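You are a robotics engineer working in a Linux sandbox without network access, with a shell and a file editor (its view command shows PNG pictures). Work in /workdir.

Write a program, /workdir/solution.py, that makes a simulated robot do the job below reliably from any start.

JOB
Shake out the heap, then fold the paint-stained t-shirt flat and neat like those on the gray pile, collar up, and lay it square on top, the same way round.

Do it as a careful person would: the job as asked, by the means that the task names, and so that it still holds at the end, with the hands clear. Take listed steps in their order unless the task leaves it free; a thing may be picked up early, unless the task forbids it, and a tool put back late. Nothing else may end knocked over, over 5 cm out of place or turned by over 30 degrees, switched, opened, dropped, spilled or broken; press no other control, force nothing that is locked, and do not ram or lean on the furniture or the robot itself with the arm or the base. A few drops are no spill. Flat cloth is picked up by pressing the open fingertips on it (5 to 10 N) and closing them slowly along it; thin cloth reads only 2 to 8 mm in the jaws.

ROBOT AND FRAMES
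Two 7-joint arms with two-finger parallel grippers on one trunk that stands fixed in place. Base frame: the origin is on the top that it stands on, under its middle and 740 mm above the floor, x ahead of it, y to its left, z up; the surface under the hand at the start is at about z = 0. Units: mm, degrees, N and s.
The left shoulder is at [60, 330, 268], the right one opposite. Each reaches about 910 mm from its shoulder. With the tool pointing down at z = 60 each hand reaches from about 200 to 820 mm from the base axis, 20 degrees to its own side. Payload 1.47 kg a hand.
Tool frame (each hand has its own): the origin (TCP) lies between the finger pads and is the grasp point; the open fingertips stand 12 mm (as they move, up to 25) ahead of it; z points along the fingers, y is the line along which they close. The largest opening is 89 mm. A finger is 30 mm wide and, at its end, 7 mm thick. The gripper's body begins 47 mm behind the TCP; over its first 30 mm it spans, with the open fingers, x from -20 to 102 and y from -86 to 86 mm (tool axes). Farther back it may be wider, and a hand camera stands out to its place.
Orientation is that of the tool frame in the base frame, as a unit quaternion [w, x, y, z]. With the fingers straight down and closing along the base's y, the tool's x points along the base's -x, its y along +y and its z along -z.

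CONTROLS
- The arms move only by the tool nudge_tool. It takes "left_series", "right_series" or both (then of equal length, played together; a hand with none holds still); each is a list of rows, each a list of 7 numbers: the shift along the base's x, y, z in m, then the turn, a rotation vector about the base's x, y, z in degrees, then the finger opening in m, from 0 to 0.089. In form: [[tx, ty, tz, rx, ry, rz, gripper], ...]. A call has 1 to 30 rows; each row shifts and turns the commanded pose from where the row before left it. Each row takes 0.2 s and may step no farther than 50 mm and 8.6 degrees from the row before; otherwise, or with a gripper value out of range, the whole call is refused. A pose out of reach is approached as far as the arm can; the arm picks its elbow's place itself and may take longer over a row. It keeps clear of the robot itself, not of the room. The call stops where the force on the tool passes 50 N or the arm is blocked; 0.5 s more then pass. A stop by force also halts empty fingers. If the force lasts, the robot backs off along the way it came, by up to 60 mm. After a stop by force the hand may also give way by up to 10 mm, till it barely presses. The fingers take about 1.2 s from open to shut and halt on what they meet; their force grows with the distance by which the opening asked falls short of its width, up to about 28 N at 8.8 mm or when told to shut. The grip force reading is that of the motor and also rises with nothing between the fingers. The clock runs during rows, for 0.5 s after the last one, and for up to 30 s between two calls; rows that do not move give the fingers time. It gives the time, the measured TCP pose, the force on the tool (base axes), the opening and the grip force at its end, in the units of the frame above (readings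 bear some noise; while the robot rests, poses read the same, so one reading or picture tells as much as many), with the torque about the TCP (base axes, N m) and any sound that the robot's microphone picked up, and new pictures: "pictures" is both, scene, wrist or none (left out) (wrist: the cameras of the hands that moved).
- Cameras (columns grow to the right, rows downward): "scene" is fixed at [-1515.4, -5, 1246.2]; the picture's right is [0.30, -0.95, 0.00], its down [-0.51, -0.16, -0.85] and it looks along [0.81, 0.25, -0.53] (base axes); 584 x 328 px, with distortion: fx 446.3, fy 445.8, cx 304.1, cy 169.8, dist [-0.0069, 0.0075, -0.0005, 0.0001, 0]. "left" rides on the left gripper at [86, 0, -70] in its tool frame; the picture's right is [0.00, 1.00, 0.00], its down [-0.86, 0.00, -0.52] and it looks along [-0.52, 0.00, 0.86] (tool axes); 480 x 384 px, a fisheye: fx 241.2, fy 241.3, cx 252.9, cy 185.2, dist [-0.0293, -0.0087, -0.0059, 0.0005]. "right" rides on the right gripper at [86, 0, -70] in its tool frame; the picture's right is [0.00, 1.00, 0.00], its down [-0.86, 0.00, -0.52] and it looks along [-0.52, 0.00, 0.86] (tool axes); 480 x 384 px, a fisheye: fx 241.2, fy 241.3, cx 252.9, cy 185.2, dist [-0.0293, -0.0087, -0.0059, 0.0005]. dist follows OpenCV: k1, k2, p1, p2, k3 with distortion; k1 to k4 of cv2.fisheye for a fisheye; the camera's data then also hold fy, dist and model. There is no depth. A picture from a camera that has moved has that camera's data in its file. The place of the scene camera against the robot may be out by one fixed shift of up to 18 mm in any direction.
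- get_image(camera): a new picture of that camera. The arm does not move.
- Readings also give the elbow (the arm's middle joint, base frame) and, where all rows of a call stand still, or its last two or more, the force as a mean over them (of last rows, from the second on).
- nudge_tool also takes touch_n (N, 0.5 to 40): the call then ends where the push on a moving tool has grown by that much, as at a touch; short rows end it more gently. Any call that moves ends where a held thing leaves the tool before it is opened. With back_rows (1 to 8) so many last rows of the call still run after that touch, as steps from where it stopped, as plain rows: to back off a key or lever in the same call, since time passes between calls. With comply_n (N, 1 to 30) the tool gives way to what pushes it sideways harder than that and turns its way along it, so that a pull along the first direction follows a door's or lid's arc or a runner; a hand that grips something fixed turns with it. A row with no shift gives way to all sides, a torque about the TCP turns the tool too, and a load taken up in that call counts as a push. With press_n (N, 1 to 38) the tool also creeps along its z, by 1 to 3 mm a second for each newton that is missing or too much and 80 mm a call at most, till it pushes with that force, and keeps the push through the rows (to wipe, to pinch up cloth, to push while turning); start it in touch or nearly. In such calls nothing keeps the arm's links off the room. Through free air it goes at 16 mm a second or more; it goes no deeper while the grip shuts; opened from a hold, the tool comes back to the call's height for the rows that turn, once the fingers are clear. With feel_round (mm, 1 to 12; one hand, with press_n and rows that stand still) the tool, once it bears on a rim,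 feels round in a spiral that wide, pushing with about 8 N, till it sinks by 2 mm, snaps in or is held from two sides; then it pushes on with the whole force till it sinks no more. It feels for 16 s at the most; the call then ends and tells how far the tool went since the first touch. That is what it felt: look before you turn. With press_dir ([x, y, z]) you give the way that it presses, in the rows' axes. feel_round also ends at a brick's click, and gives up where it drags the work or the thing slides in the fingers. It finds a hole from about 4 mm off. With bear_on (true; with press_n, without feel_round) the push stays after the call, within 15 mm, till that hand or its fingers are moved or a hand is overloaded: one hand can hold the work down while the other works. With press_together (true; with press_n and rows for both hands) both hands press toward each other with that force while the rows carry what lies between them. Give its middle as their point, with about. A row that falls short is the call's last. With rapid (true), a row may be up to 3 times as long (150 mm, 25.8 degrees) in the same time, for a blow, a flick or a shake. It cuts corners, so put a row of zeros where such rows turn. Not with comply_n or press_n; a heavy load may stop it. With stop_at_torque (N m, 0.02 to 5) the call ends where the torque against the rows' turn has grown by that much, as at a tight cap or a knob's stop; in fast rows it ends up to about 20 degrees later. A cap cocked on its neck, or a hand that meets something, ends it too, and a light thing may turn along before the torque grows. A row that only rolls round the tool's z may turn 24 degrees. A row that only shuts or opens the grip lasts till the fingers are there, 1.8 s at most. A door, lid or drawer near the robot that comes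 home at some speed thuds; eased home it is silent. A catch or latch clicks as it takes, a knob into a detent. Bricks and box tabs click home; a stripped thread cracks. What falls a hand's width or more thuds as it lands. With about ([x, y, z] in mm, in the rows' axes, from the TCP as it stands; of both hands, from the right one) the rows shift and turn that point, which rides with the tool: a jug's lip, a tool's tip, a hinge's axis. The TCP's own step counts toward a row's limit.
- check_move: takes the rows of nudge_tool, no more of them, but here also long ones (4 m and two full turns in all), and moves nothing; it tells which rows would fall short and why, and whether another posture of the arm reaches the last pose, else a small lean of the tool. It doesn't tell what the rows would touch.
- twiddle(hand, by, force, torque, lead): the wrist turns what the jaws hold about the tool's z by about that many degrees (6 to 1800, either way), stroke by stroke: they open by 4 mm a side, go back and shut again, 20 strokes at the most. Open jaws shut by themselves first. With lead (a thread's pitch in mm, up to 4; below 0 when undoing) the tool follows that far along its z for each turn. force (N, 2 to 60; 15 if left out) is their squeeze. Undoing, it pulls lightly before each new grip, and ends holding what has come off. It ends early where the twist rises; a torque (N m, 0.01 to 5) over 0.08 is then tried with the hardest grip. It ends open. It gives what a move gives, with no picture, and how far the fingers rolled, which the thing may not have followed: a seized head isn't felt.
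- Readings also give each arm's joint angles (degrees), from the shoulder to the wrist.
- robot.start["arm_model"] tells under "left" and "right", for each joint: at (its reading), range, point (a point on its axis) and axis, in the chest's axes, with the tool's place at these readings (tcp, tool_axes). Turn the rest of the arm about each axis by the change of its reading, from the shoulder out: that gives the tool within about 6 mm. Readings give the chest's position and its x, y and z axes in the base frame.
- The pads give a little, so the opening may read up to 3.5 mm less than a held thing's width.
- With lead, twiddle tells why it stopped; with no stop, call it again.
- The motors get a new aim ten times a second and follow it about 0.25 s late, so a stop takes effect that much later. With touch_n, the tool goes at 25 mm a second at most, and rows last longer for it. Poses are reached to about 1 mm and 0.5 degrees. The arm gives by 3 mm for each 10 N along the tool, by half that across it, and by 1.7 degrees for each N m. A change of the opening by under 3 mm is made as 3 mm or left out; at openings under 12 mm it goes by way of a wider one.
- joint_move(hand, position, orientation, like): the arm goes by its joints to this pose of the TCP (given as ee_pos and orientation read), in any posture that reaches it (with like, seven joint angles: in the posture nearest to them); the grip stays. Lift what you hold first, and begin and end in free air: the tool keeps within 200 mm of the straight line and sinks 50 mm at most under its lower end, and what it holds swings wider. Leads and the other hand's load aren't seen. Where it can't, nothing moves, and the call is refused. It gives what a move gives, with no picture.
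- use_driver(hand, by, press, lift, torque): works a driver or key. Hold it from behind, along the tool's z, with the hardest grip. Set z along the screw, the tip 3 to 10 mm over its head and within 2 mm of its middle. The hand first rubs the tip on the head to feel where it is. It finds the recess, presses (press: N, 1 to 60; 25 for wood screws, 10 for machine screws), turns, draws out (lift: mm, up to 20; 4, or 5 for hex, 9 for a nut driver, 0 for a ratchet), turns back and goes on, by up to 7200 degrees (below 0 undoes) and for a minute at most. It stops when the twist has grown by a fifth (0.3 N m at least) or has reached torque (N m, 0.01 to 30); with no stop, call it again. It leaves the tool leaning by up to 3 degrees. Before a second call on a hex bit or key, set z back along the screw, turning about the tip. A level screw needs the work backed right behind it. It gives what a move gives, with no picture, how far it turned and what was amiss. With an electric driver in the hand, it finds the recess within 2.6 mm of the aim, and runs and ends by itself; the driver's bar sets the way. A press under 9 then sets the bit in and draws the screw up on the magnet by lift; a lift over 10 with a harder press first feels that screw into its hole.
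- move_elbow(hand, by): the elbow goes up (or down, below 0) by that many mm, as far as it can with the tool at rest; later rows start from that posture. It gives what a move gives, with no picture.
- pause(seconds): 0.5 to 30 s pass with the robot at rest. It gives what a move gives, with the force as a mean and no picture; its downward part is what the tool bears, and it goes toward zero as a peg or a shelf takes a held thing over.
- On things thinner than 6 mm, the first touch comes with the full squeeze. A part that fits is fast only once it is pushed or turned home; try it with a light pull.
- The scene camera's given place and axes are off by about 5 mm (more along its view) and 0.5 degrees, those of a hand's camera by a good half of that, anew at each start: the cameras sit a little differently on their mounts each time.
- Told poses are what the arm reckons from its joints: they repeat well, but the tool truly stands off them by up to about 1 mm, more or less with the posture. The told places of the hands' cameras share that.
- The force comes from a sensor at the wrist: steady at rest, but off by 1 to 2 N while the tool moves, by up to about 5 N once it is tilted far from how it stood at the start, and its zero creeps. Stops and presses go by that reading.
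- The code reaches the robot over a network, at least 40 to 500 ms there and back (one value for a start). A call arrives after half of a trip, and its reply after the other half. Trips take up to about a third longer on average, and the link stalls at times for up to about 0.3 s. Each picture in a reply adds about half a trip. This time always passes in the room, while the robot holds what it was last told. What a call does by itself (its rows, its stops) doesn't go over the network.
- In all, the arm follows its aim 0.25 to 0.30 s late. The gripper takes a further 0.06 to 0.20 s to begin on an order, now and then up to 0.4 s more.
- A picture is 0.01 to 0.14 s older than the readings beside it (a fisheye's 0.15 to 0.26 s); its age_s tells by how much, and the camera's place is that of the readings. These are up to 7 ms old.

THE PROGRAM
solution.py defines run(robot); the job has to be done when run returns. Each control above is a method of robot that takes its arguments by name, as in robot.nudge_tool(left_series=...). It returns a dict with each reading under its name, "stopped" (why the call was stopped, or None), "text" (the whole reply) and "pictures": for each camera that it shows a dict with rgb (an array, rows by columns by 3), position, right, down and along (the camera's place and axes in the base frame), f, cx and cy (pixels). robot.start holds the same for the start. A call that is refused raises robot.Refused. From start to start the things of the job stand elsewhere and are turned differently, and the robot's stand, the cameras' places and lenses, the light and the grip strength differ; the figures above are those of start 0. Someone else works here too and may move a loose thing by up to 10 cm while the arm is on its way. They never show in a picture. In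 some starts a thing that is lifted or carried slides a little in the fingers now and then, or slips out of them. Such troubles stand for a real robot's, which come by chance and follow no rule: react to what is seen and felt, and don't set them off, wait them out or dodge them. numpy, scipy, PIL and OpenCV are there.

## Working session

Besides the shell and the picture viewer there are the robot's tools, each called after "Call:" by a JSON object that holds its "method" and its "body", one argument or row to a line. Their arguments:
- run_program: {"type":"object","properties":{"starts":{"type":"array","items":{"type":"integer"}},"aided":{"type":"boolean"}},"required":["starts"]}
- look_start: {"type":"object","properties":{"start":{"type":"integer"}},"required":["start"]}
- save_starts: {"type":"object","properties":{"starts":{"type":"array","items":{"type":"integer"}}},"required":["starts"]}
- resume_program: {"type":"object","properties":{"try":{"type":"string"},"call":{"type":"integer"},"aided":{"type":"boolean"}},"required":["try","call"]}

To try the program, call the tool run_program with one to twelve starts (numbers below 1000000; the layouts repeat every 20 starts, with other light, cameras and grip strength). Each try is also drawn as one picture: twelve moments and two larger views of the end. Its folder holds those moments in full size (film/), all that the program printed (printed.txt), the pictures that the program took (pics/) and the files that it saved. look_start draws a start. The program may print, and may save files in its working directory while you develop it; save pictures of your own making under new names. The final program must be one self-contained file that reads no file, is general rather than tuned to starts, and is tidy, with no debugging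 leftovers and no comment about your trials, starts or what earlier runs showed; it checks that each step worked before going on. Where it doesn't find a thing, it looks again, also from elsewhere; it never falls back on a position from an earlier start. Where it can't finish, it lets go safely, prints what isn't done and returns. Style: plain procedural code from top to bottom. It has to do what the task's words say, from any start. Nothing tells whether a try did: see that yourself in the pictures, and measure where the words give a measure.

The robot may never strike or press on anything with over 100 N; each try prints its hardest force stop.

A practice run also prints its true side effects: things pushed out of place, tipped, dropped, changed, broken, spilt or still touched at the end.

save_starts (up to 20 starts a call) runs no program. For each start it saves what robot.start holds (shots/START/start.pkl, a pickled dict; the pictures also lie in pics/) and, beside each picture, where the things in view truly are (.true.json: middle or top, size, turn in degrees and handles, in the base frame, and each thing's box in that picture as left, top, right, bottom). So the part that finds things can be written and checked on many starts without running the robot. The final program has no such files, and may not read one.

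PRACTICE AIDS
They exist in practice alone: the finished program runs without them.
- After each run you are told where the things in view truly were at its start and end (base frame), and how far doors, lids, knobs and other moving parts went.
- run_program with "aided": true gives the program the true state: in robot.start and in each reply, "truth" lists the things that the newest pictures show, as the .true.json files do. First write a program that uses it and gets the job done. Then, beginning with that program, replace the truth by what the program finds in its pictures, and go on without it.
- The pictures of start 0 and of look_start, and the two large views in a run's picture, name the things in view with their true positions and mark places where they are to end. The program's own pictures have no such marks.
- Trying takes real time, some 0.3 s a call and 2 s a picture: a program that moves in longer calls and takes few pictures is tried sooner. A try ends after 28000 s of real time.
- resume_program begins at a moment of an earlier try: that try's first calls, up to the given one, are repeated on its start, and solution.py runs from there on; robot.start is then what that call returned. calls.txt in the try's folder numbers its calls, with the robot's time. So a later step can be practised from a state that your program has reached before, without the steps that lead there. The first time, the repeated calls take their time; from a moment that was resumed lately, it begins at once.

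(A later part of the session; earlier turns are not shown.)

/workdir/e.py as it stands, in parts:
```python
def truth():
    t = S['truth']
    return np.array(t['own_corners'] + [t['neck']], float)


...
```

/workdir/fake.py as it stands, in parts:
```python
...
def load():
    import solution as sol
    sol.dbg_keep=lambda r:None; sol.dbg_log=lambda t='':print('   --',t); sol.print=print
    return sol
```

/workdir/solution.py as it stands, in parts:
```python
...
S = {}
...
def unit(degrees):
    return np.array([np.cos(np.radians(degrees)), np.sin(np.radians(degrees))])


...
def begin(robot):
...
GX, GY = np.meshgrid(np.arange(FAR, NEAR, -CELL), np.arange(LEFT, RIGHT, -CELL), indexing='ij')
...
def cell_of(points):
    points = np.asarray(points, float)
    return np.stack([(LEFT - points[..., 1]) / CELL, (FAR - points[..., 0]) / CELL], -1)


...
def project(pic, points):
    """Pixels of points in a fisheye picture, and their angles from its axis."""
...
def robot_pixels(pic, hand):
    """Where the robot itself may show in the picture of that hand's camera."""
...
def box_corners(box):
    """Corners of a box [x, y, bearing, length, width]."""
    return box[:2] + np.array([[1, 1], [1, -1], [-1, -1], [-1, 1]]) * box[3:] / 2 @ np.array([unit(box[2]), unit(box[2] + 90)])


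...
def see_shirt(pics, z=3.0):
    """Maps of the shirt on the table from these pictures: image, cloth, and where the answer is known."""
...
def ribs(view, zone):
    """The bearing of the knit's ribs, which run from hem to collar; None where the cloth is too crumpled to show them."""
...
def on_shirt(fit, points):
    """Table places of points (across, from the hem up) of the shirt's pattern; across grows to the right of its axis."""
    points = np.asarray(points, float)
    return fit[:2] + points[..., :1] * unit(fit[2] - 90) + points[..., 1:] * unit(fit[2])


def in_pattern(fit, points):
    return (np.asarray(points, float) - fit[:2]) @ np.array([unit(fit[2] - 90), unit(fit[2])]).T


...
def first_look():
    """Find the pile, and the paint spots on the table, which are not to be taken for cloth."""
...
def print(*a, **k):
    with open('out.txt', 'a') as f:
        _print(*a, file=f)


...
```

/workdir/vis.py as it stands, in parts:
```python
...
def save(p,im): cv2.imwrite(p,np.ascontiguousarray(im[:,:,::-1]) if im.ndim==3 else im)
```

View /workdir/v/m1.png

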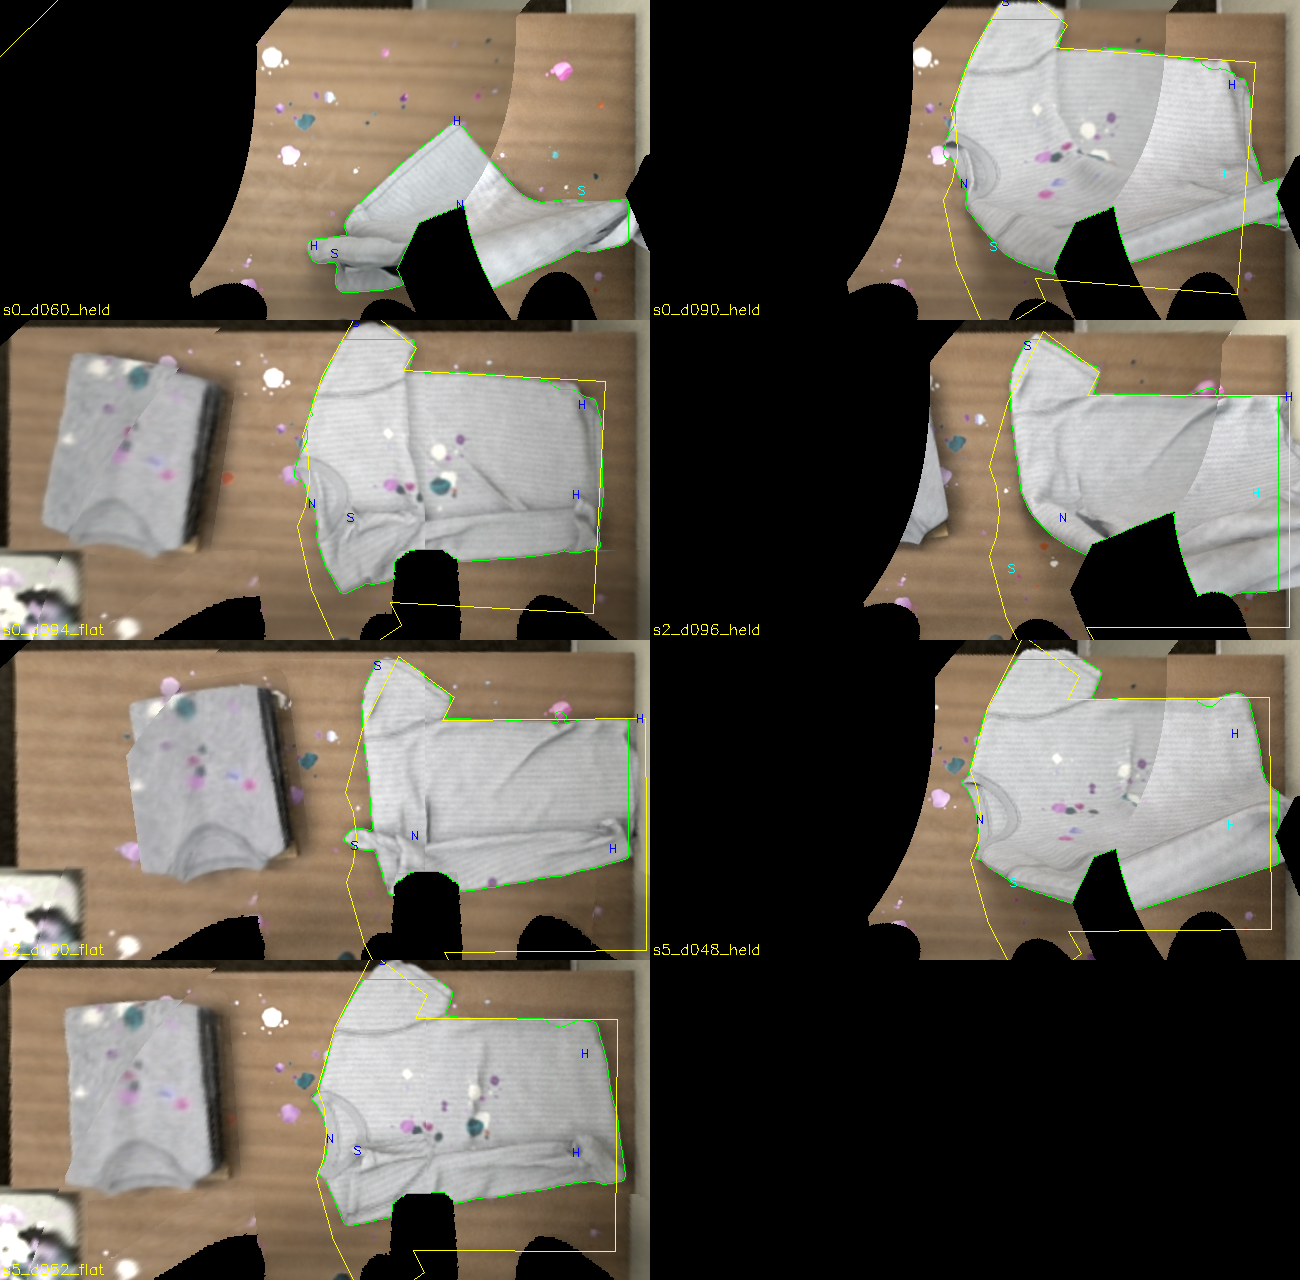

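View /workdir/v/m2.png

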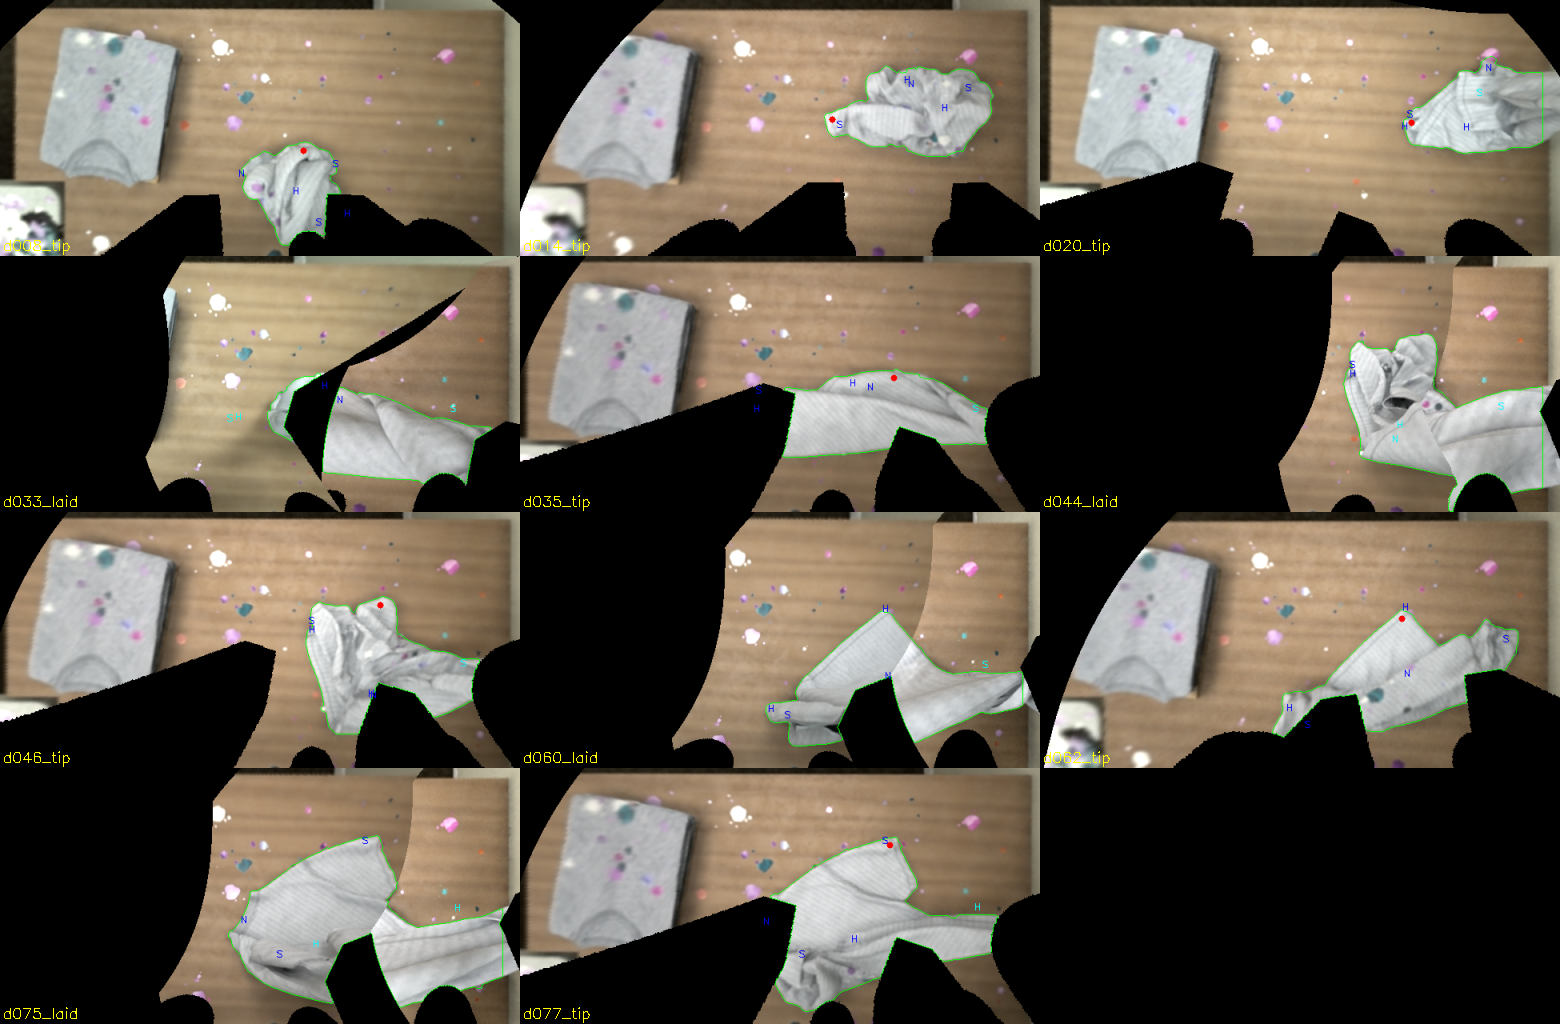

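View /workdir/v/m3.png

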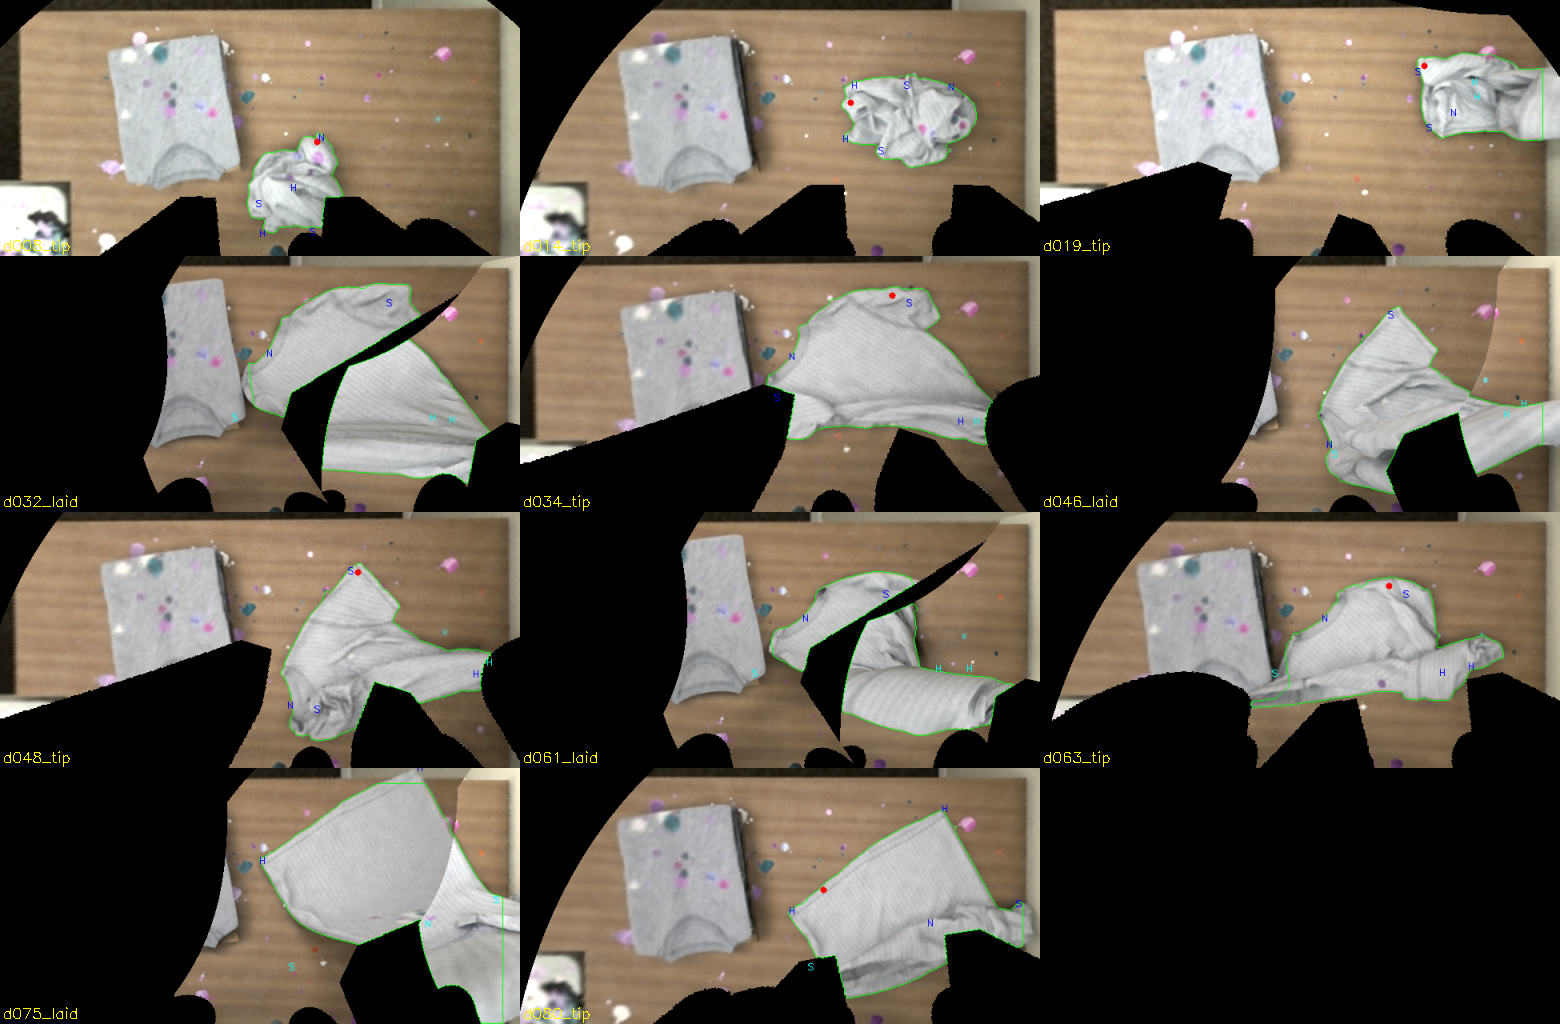

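```bash
cd /workdir; for s in 0 2 5 10; do grep "^gap" runs/014_start$s/out.txt | awk '{ if ($2+0 < last) printf "\n"; printf "%s:%s ", $2, $4; last=$2+0 } END {print ""}'; done; cat mkstate.py; cut -c1-200 state.py; cat off.py; sed -n 40,50p runs/014_start5/calls.txt; ls runs/014_start5/pics | head -30
```

```text
439:0.1 484:0.4 529:1.1 549:1.3 569:2.0 
306:2.0 320:0.0 365:0.2 410:0.1 455:0.2 500:1.4 520:2.4 
394:0.0 439:0.3 484:1.1 504:2.5 
357:0.0 402:0.1 447:0.5 492:1.5 512:3.1 
417:-0.1 462:0.2 507:0.4 552:1.1 572:1.7 
414:0.1 459:0.8 479:1.3 499:1.7 
443:-0.1 488:0.1 533:0.7 553:1.1 573:1.9 
429:-0.2 474:0.2 519:1.7 
279:0.2 324:0.0 369:-0.1 414:0.3 459:0.4 504:1.3 524:1.7 
444:-0.1 489:0.0 534:0.3 579:0.7 599:1.2 619:2.3 
356:0.0 401:0.3 446:1.2 466:2.3 
473:0.0 518:-0.1 563:0.3 608:0.3 653:1.1 673:1.8 
418:-0.1 463:0.0 508:1.6 511:0.1 556:0.2 601:0.1 646:0.5 691:1.7 
577:0.3 622:0.7 642:1.8 
377:0.2 422:0.3 467:0.8 487:1.2 507:1.6 527:2.8 
import sys, base64, zlib, pickle
from off import *
pics=open_run(sys.argv[1]); first(pics)
st={k:S[k] for k in ('pile_corners','spots')}
open('state.py','w').write("\n\ndef restore():\n    import base64, zlib\n    S['pile_corners'] = np.array(%r)\n    S['spots'] = np.unpackbits(np.frombuffer(zlib.decompress(base64.b64decode(%r)), np.uint8))[:GX.size].reshape(GX.shape) > 0\n"%(np.round(S['pile_corners'],1).tolist(),base64.b64encode(zlib.compress(np.packbits(S['spots']).tobytes())).decode()))


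def restore():
    import base64, zlib
    S['pile_corners'] = np.array([[219.9, 599.2], [307.1, 321.4], [648.6, 428.6], [561.4, 706.5]])
    S['spots'] = np.unpackbits(np.frombuffer(zlib.decompress(base64.b64decode('eJztXE2uHCcQboQUNpbIMquQI2TphRWu4twgyyyiMMvcIlcZn8BHyNzAb/mkjEygG/q3GqqgFFtJf4unmddMNVUURf0Aw3DhwoULFy5cuPCV4kdugpad4IOZo
"""Offline replay of a try's pictures through the program's perception."""
import json, glob, pickle, numpy as np, cv2, vis, os
import solution as sol
from solution import S
class R: pass
def open_run(d):
    log=[json.loads(l) for l in open(d+'/log.jsonl')]
    st=int(d.split('start')[-1]); r=R(); r.start=dict(log[0])
    if 'arm_model' not in r.start: r.start['arm_model']=pickle.load(open('/workdir/shots/%d/start.pkl'%(st%20),'rb'))['arm_model']
    keep=sol.keep; sol.keep=lambda r:None; sol.print=print; sol.begin(r)
    pics=[]; files=sorted(f for f in glob.glob(d+'/pics/*.png') if not os.path.basename(f).startswith('000_') and 'scene' not in f)
    for f in files:
        p=vis.load(f); hand='left' if 'left' in f else 'right'
        c=[e for e in log if hand+'_ee_pos' in e]
        def cam(e):
            w,x,y,z=e[hand+'_orientation']; return np.array(e[hand+'_ee_pos'])+sol.Rot.from_quat([x,y,z,w]).apply([86,0,-70])
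        dist=np.array([np.linalg.norm(cam(e)-p['position']) for e in c])
        last=pics[-1]['call'] if pics else 0
        k=next(i for i,e in enumerate(c) if dist[i]<dist[[j for j,e2 in enumerate(c) if e2['call']>=last]].min()+0.3 and e['call']>=last)
        S['reply']=c[k]; p['robot']=sol.robot_pixels(p,hand); p.update(hand=hand,call=c[k]['call'],reply=c[k],file=f)
        nxt=[e for e in log if e['call']>c[k]['call'] and any('paint' in t['name'] for t in e.get('truth',[]))]
        p['truth']=next(t for t in nxt[0]['truth'] if 'paint' in t['name']) if nxt else None
        pics.append(p)
    return pics
def first(pics):
    it=iter(pics[:2]); mv,sh=sol.move,sol.shot; sol.move=lambda *a,**k:None; sol.shot=lambda h:next(it); sol.first_look(); sol.move,sol.shot=mv,sh
def groups(pics):
    g={}
    for p in pics: g.setdefault(p['call'],[]).append(p)
    return list(g.values())
def image(view,lines=(),marks=(),text='',truth=None):
    im=np.clip(view['image']*1.2,0,255).astype(np.uint8)
    cv2.drawContours(im,cv2.findContours(view['cloth'].astype(np.uint8),cv2.RETR_EXTERNAL,cv2.CHAIN_APPROX_NONE)[0],-1,(0,255,0),1)
    for l in lines: cv2.polylines(im,[np.round(sol.cell_of(l)).astype(np.int32)],True,(255,255,0),1)
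    for p in marks: cv2.circle(im,tuple(int(v) for v in sol.cell_of(np.array(p)[:2])),4,(255,0,0),-1)
    if truth:
        for p,t in zip(truth['own_corners']+[truth['neck']],'HHSSN'): cv2.putText(im,t,tuple(int(v) for v in sol.cell_of(p[:2])+[-4,4]),0,0.4,(0,0,255) if p[2]<60 else (0,255,255),1)
    cv2.putText(im,text,(2,314),0,0.45,(255,255,0),1)
    return im
def sheet(ims,cols=2,out='/workdir/v/m.png'):
    ims=list(ims)
    while len(ims)%cols: ims.append(np.zeros_like(ims[0]))
    vis.save(out,np.vstack([np.hstack(ims[i:i+cols]) for i in range(0,len(ims),cols)]))
40 91.2 s nudge_tool
41 92.0 s nudge_tool
42 92.8 s nudge_tool
43 93.6 s nudge_tool
44 96.1 s nudge_tool
45 96.2 s get_image
46 100.7 s nudge_tool
47 100.8 s get_image
48 100.8 s get_image
49 104.0 s nudge_tool
50 107.4 s nudge_tool
000_left.json
000_left.png
000_right.json
000_right.png
000_scene.json
000_scene.png
002_left.json
002_left.png
003_right.json
003_right.png
006_left.json
006_left.png
007_right.json
007_right.png
009_left.json
009_left.png
018_right.json
018_right.png
026_left.json
026_left.png
040_scene.json
040_scene.png
042_left.json
042_left.png
043_right.json
043_right.png
046_left.json
046_left.png
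058_scene.json
058_scene.png
```

```bash
cd /workdir; cat > off.py <<'EOF'
"""Offline replay of a try's pictures through the program's perception."""
import json, glob, pickle, numpy as np, cv2, vis, os
import solution as sol
from solution import S
class R: pass
sol.dbg_keep=lambda r:None; sol.print=print
def open_run(d,base=None):
    """Returns {call: pic}; base is the run whose first look is used."""
    if base: open_run(base)
    log=[json.loads(l) for l in open(d+'/log.jsonl')]
    st=int(d.split('start')[-1].split('_')[0]); r=R(); r.start=dict(log[0])
    if 'arm_model' not in r.start: r.start['arm_model']=pickle.load(open('/workdir/shots/%d/start.pkl'%(st%20),'rb'))['arm_model']
    sol.begin(r)
    files=sorted(f for f in glob.glob(d+'/pics/*.png') if not os.path.basename(f).startswith('000_') and 'scene' not in f)
    ent=[e for e in log if e['call']>0 and e['shots'] and e['shots']!=['scene']]
    files=files[len(files)-len(ent):]; pics={}; last=log[0]; full={}
    for e in log:
        if 'left_joint angles' in e and not e['shots']: last=e
        full[e['call']]=last
    for f,e in zip(files,ent):
        p=vis.load(f); hand=e['shots'][0]; assert hand in f
        S['reply']=full[e['call']]; p['robot']=sol.robot_pixels(p,hand); p.update(hand=hand,call=e['call'],reply=S['reply'],file=f,pose=e['pose'])
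        nxt=[t for x in log if x['call']>=e['call'] for t in x.get('truth',[]) if 'paint' in t['name']]
        p['truth']=nxt[0] if nxt else None
        pics[e['call']]=p
    if not base:
        it=iter(list(pics.values())); mv,sh=sol.move,sol.shot; sol.move=lambda *a,**k:None; sol.shot=lambda h:next(it); sol.first_look(); sol.move,sol.shot=mv,sh
    return pics
def view_at(pics,call,z=3):
    g=[p for c,p in pics.items() if c in (call-1,call)]
    v=sol.see_shirt(g,z); v['truth']=g[-1]['truth']; return v
def image(view,lines=(),marks=(),text=''):
    im=np.clip(view['image']*1.2,0,255).astype(np.uint8); truth=view.get('truth')
    cv2.drawContours(im,cv2.findContours(view['cloth'].astype(np.uint8),cv2.RETR_EXTERNAL,cv2.CHAIN_APPROX_NONE)[0],-1,(0,255,0),1)
    for l in lines: cv2.polylines(im,[np.round(sol.cell_of(l)).astype(np.int32)],True,(255,255,0),1)
    for p in marks: cv2.circle(im,tuple(int(v) for v in sol.cell_of(np.array(p)[:2])),4,(255,0,0),-1)
    if truth:
        for p,t in zip(truth['own_corners']+[truth['neck']],'HHSSN'): cv2.putText(im,t,tuple(int(v) for v in sol.cell_of(p[:2])+[-4,4]),0,0.4,(0,0,255) if p[2]<60 else (0,255,255),1)
    cv2.putText(im,text,(2,314),0,0.45,(255,255,0),1)
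    return im
def sheet(ims,cols=2,out='/workdir/v/m.png'):
    ims=list(ims)
    while len(ims)%cols: ims.append(np.zeros_like(ims[0]))
    vis.save(out,np.vstack([np.hstack(ims[i:i+cols]) for i in range(0,len(ims),cols)]))
EOF
cat > t8.py <<'EOF'
from off import *
from solution import *
ims=[]
for run,calls in (('014_start10',(51,64,148,134)),('014_start5',(52,)),('014_start0',(94,))):
    pics=open_run('runs/'+run)
    for c in calls:
        v=view_at(pics,c); ax=ribs(v,GX>400); T=np.array(v['truth']['own_corners']+[v['truth']['neck']])[:,:2]
        H=T[:2][np.argmax(T[:2,0])]; fit=np.r_[H-232*unit(ax-90),ax]
        print(run,c,np.round(in_pattern(fit,T)).tolist())
        U,V=np.meshgrid(np.arange(-200,400,1.5),np.arange(680,-40,-1.5)); P=cell_of(on_shirt(fit,np.dstack([U,V]))).astype(np.float32)
        im=np.clip(cv2.remap(v['image'],P[...,0],P[...,1],cv2.INTER_LINEAR)*1.2,0,255).astype(np.uint8)
        for u in range(-200,400,50): cv2.line(im,(int((u+200)/1.5),0),(int((u+200)/1.5),479),(0,160,255) if u else (255,0,0),1)
        for w in range(0,700,50): cv2.line(im,(0,int((680-w)/1.5)),(399,int((680-w)/1.5)),(0,160,255) if w%200 else (255,0,0),1)
        ims.append(im)
sheet(ims,3)
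EOF
python t8.py
```

```text
pile [436. 513.  17. 350. 282.]
   ribs 97 677
014_start10 51 [[-27.0, 62.0], [232.0, 0.0], [360.0, 516.0], [8.0, 547.0], [-3.0, 632.0]]
   ribs 97 949
014_start10 64 [[232.0, 0.0], [-63.0, 46.0], [1.0, 553.0], [348.0, 523.0], [-15.0, 620.0]]
   ribs 102 767
014_start10 148 [[232.0, 0.0], [-69.0, 20.0], [20.0, 528.0], [364.0, 516.0], [43.0, 427.0]]
   ribs 98 773
014_start10 134 [[-22.0, 57.0], [232.0, 0.0], [341.0, 516.0], [-4.0, 542.0], [-9.0, 399.0]]
pile [439. 467.   4. 353. 283.]
   ribs 89 749
014_start5 52 [[33.0, 16.0], [232.0, -0.0], [411.0, 407.0], [29.0, 451.0], [53.0, 507.0]]
pile [437. 490.  -9. 361. 288.]
   ribs 84 218
014_start0 94 [[51.0, -7.0], [232.0, -0.0], [348.0, 467.0], [-42.0, 436.0], [-22.0, 516.0]]
```

View /workdir/v/m.png

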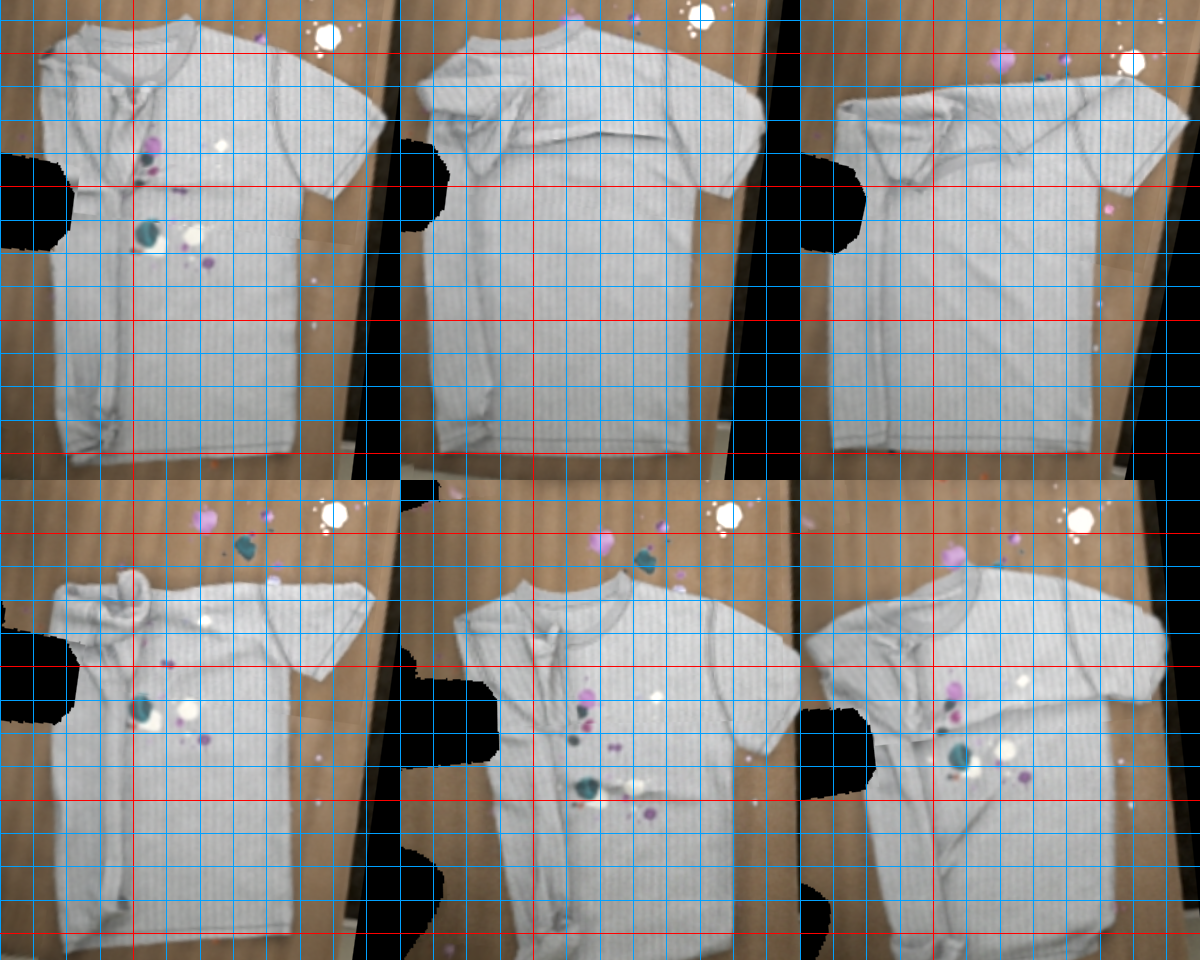

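```bash
cd /workdir; cat > t9.py <<'EOF'
import json,numpy as np
from solution import *
for st in range(20):
    T=json.load(open('shots/%d/pics/000_scene.true.json'%st))['things']; t=max((t for t in T if 'folded' in t['name']),key=lambda t:t['centre'][2])
    c=box_corners(np.array([*t['centre'][:2],t['yaw']-90,372,286]))
    print(st,np.round(t['centre'][:2]),t['yaw']-90,t['size'],'far right',np.round(c[1]),'near right',np.round(c[2]),'y@355 %.0f'%np.interp(355,c[[2,1],0],c[[2,1],1]))
EOF
python t9.py; python -c "
import json; T=json.load(open('/workdir/shots/2/pics/000_scene.true.json'))['things']
for t in T: print(t)"
```

```text
{'name': 'paint-stained t-shirt', 'centre': [230.0, 40.0, 40.0], 'corners': [[111.0, 121.0, 9.0], [176.0, -62.0, 16.0], [357.0, -23.0, 2.0], [301.0, 126.0, 5.0]], 'top_z': 131.0, 'own_corners': [[118.0, 126.0, 2.0], [232.0, 47.0, 1.0], [121.0, 0.0, 2.0], [191.0, 134.0, 1.0]], 'lies_open': 0.13, 'neck': [357.0, -23.0, 2.0], 'box': [392, 123, 446, 176]}
{'name': 'folded gray t-shirt', 'centre': [413.0, 337.0, 38.0], 'size': [286.0, 372.0, 20.0], 'yaw': 98.0, 'tilt': 0, 'foot_top_z': [29.0, 48.0], 'box': [294, 100, 350, 158]}
{'name': 'folded gray t-shirt', 'centre': [415.0, 340.0, 19.0], 'size': [286.0, 372.0, 20.0], 'yaw': 97.0, 'tilt': 0, 'foot_top_z': [9.0, 29.0], 'box': [294, 110, 350, 161]}
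{'name': 'shirt board', 'centre': [411.0, 340.0, 5.0], 'size': [270.0, 330.0, 9.0], 'yaw': 98.0, 'tilt': 0, 'foot_top_z': [0.0, 9.0], 'box': [295, 114, 349, 164]}
```

```bash
cd /workdir; sed -i 's/^from solution import \*/from solution import unit,box_corners/' t9.py; python t9.py; cat > t10.py <<'EOF'
from off import *
from solution import unit,box_corners,cell_of,top_view,not_wood,on_shirt
ims=[]
for st in (10,8,2,3):
    pics=open_run('runs/013_start%d'%st); p=list(pics.values())[-1]
    T=json.load(open('shots/%d/pics/000_scene.true.json'%st))['things']; t=max((t for t in T if 'folded' in t['name']),key=lambda t:t['centre'][2])
    fit=np.array([*t['centre'][:2],t['yaw']-90]); U,V=np.meshgrid(np.arange(-200,200,1.),np.arange(240,-240,-1.)); P=on_shirt(fit,np.dstack([U,V]))
    u,v,a=sol.project(p,np.dstack([P,np.full(U.shape,48)])); im=cv2.remap(p['rgb'],u.astype(np.float32),v.astype(np.float32),cv2.INTER_CUBIC)
    cv2.rectangle(im,(57,54),(343,426),(255,0,0),1); ims.append(im)
sheet(ims,4)
EOF
python t10.py
```

```text
0 [423. 487.] -10.0 [286.0, 372.0, 20.0] far right [581. 314.] near right [215. 378.] y@355 354
1 [412. 409.] 3.0 [286.0, 372.0, 20.0] far right [605. 276.] near right [234. 256.] y@355 263
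2 [413. 337.] 8.0 [286.0, 372.0, 20.0] far right [617. 221.] near right [249. 170.] y@355 184
3 [413. 452.] 20.0 [286.0, 372.0, 20.0] far right [637. 381.] near right [287. 254.] y@355 279
4 [444. 421.] -3.0 [286.0, 372.0, 20.0] far right [622. 268.] near right [251. 288.] y@355 282
5 [425. 461.] 4.0 [286.0, 372.0, 20.0] far right [621. 331.] near right [249. 305.] y@355 313
6 [428. 471.] 7.0 [286.0, 372.0, 20.0] far right [630. 352.] near right [261. 306.] y@355 318
7 [422. 456.] 18.0 [286.0, 372.0, 20.0] far right [643. 377.] near right [289. 263.] y@355 284
8 [402. 485.] -19.0 [286.0, 372.0, 20.0] far right [531. 289.] near right [180. 410.] y@355 350
9 [463. 458.] 4.0 [286.0, 372.0, 20.0] far right [659. 328.] near right [287. 302.] y@355 307
10 [429. 507.] 16.0 [286.0, 372.0, 20.0] far right [647. 421.] near right [290. 318.] y@355 337
11 [415. 498.] -10.0 [286.0, 372.0, 20.0] far right [573. 325.] near right [207. 389.] y@355 363
12 [428. 362.] -3.0 [286.0, 372.0, 20.0] far right [606. 209.] near right [235. 229.] y@355 223
13 [440. 365.] 14.0 [286.0, 372.0, 20.0] far right [655. 271.] near right [294. 181.] y@355 196
14 [426. 440.] -9.0 [286.0, 372.0, 20.0] far right [587. 270.] near right [220. 328.] y@355 306
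15 [437. 470.] 12.0 [286.0, 372.0, 20.0] far right [649. 369.] near right [285. 291.] y@355 306
16 [421. 405.] 2.0 [286.0, 372.0, 20.0] far right [612. 269.] near right [240. 256.] y@355 260
17 [441. 502.] -11.0 [286.0, 372.0, 20.0] far right [596. 326.] near right [231. 397.] y@355 373
18 [445. 473.] 2.0 [286.0, 372.0, 20.0] far right [636. 337.] near right [264. 324.] y@355 327
19 [405. 369.] 9.0 [286.0, 372.0, 20.0] far right [611. 257.] near right [244. 199.] y@355 216
pile [435. 513.  17. 350. 282.]
pile [416. 483. -18. 356. 282.]
pile [426. 336.   8. 354. 282.]
pile [424. 455.  21. 351. 281.]
```

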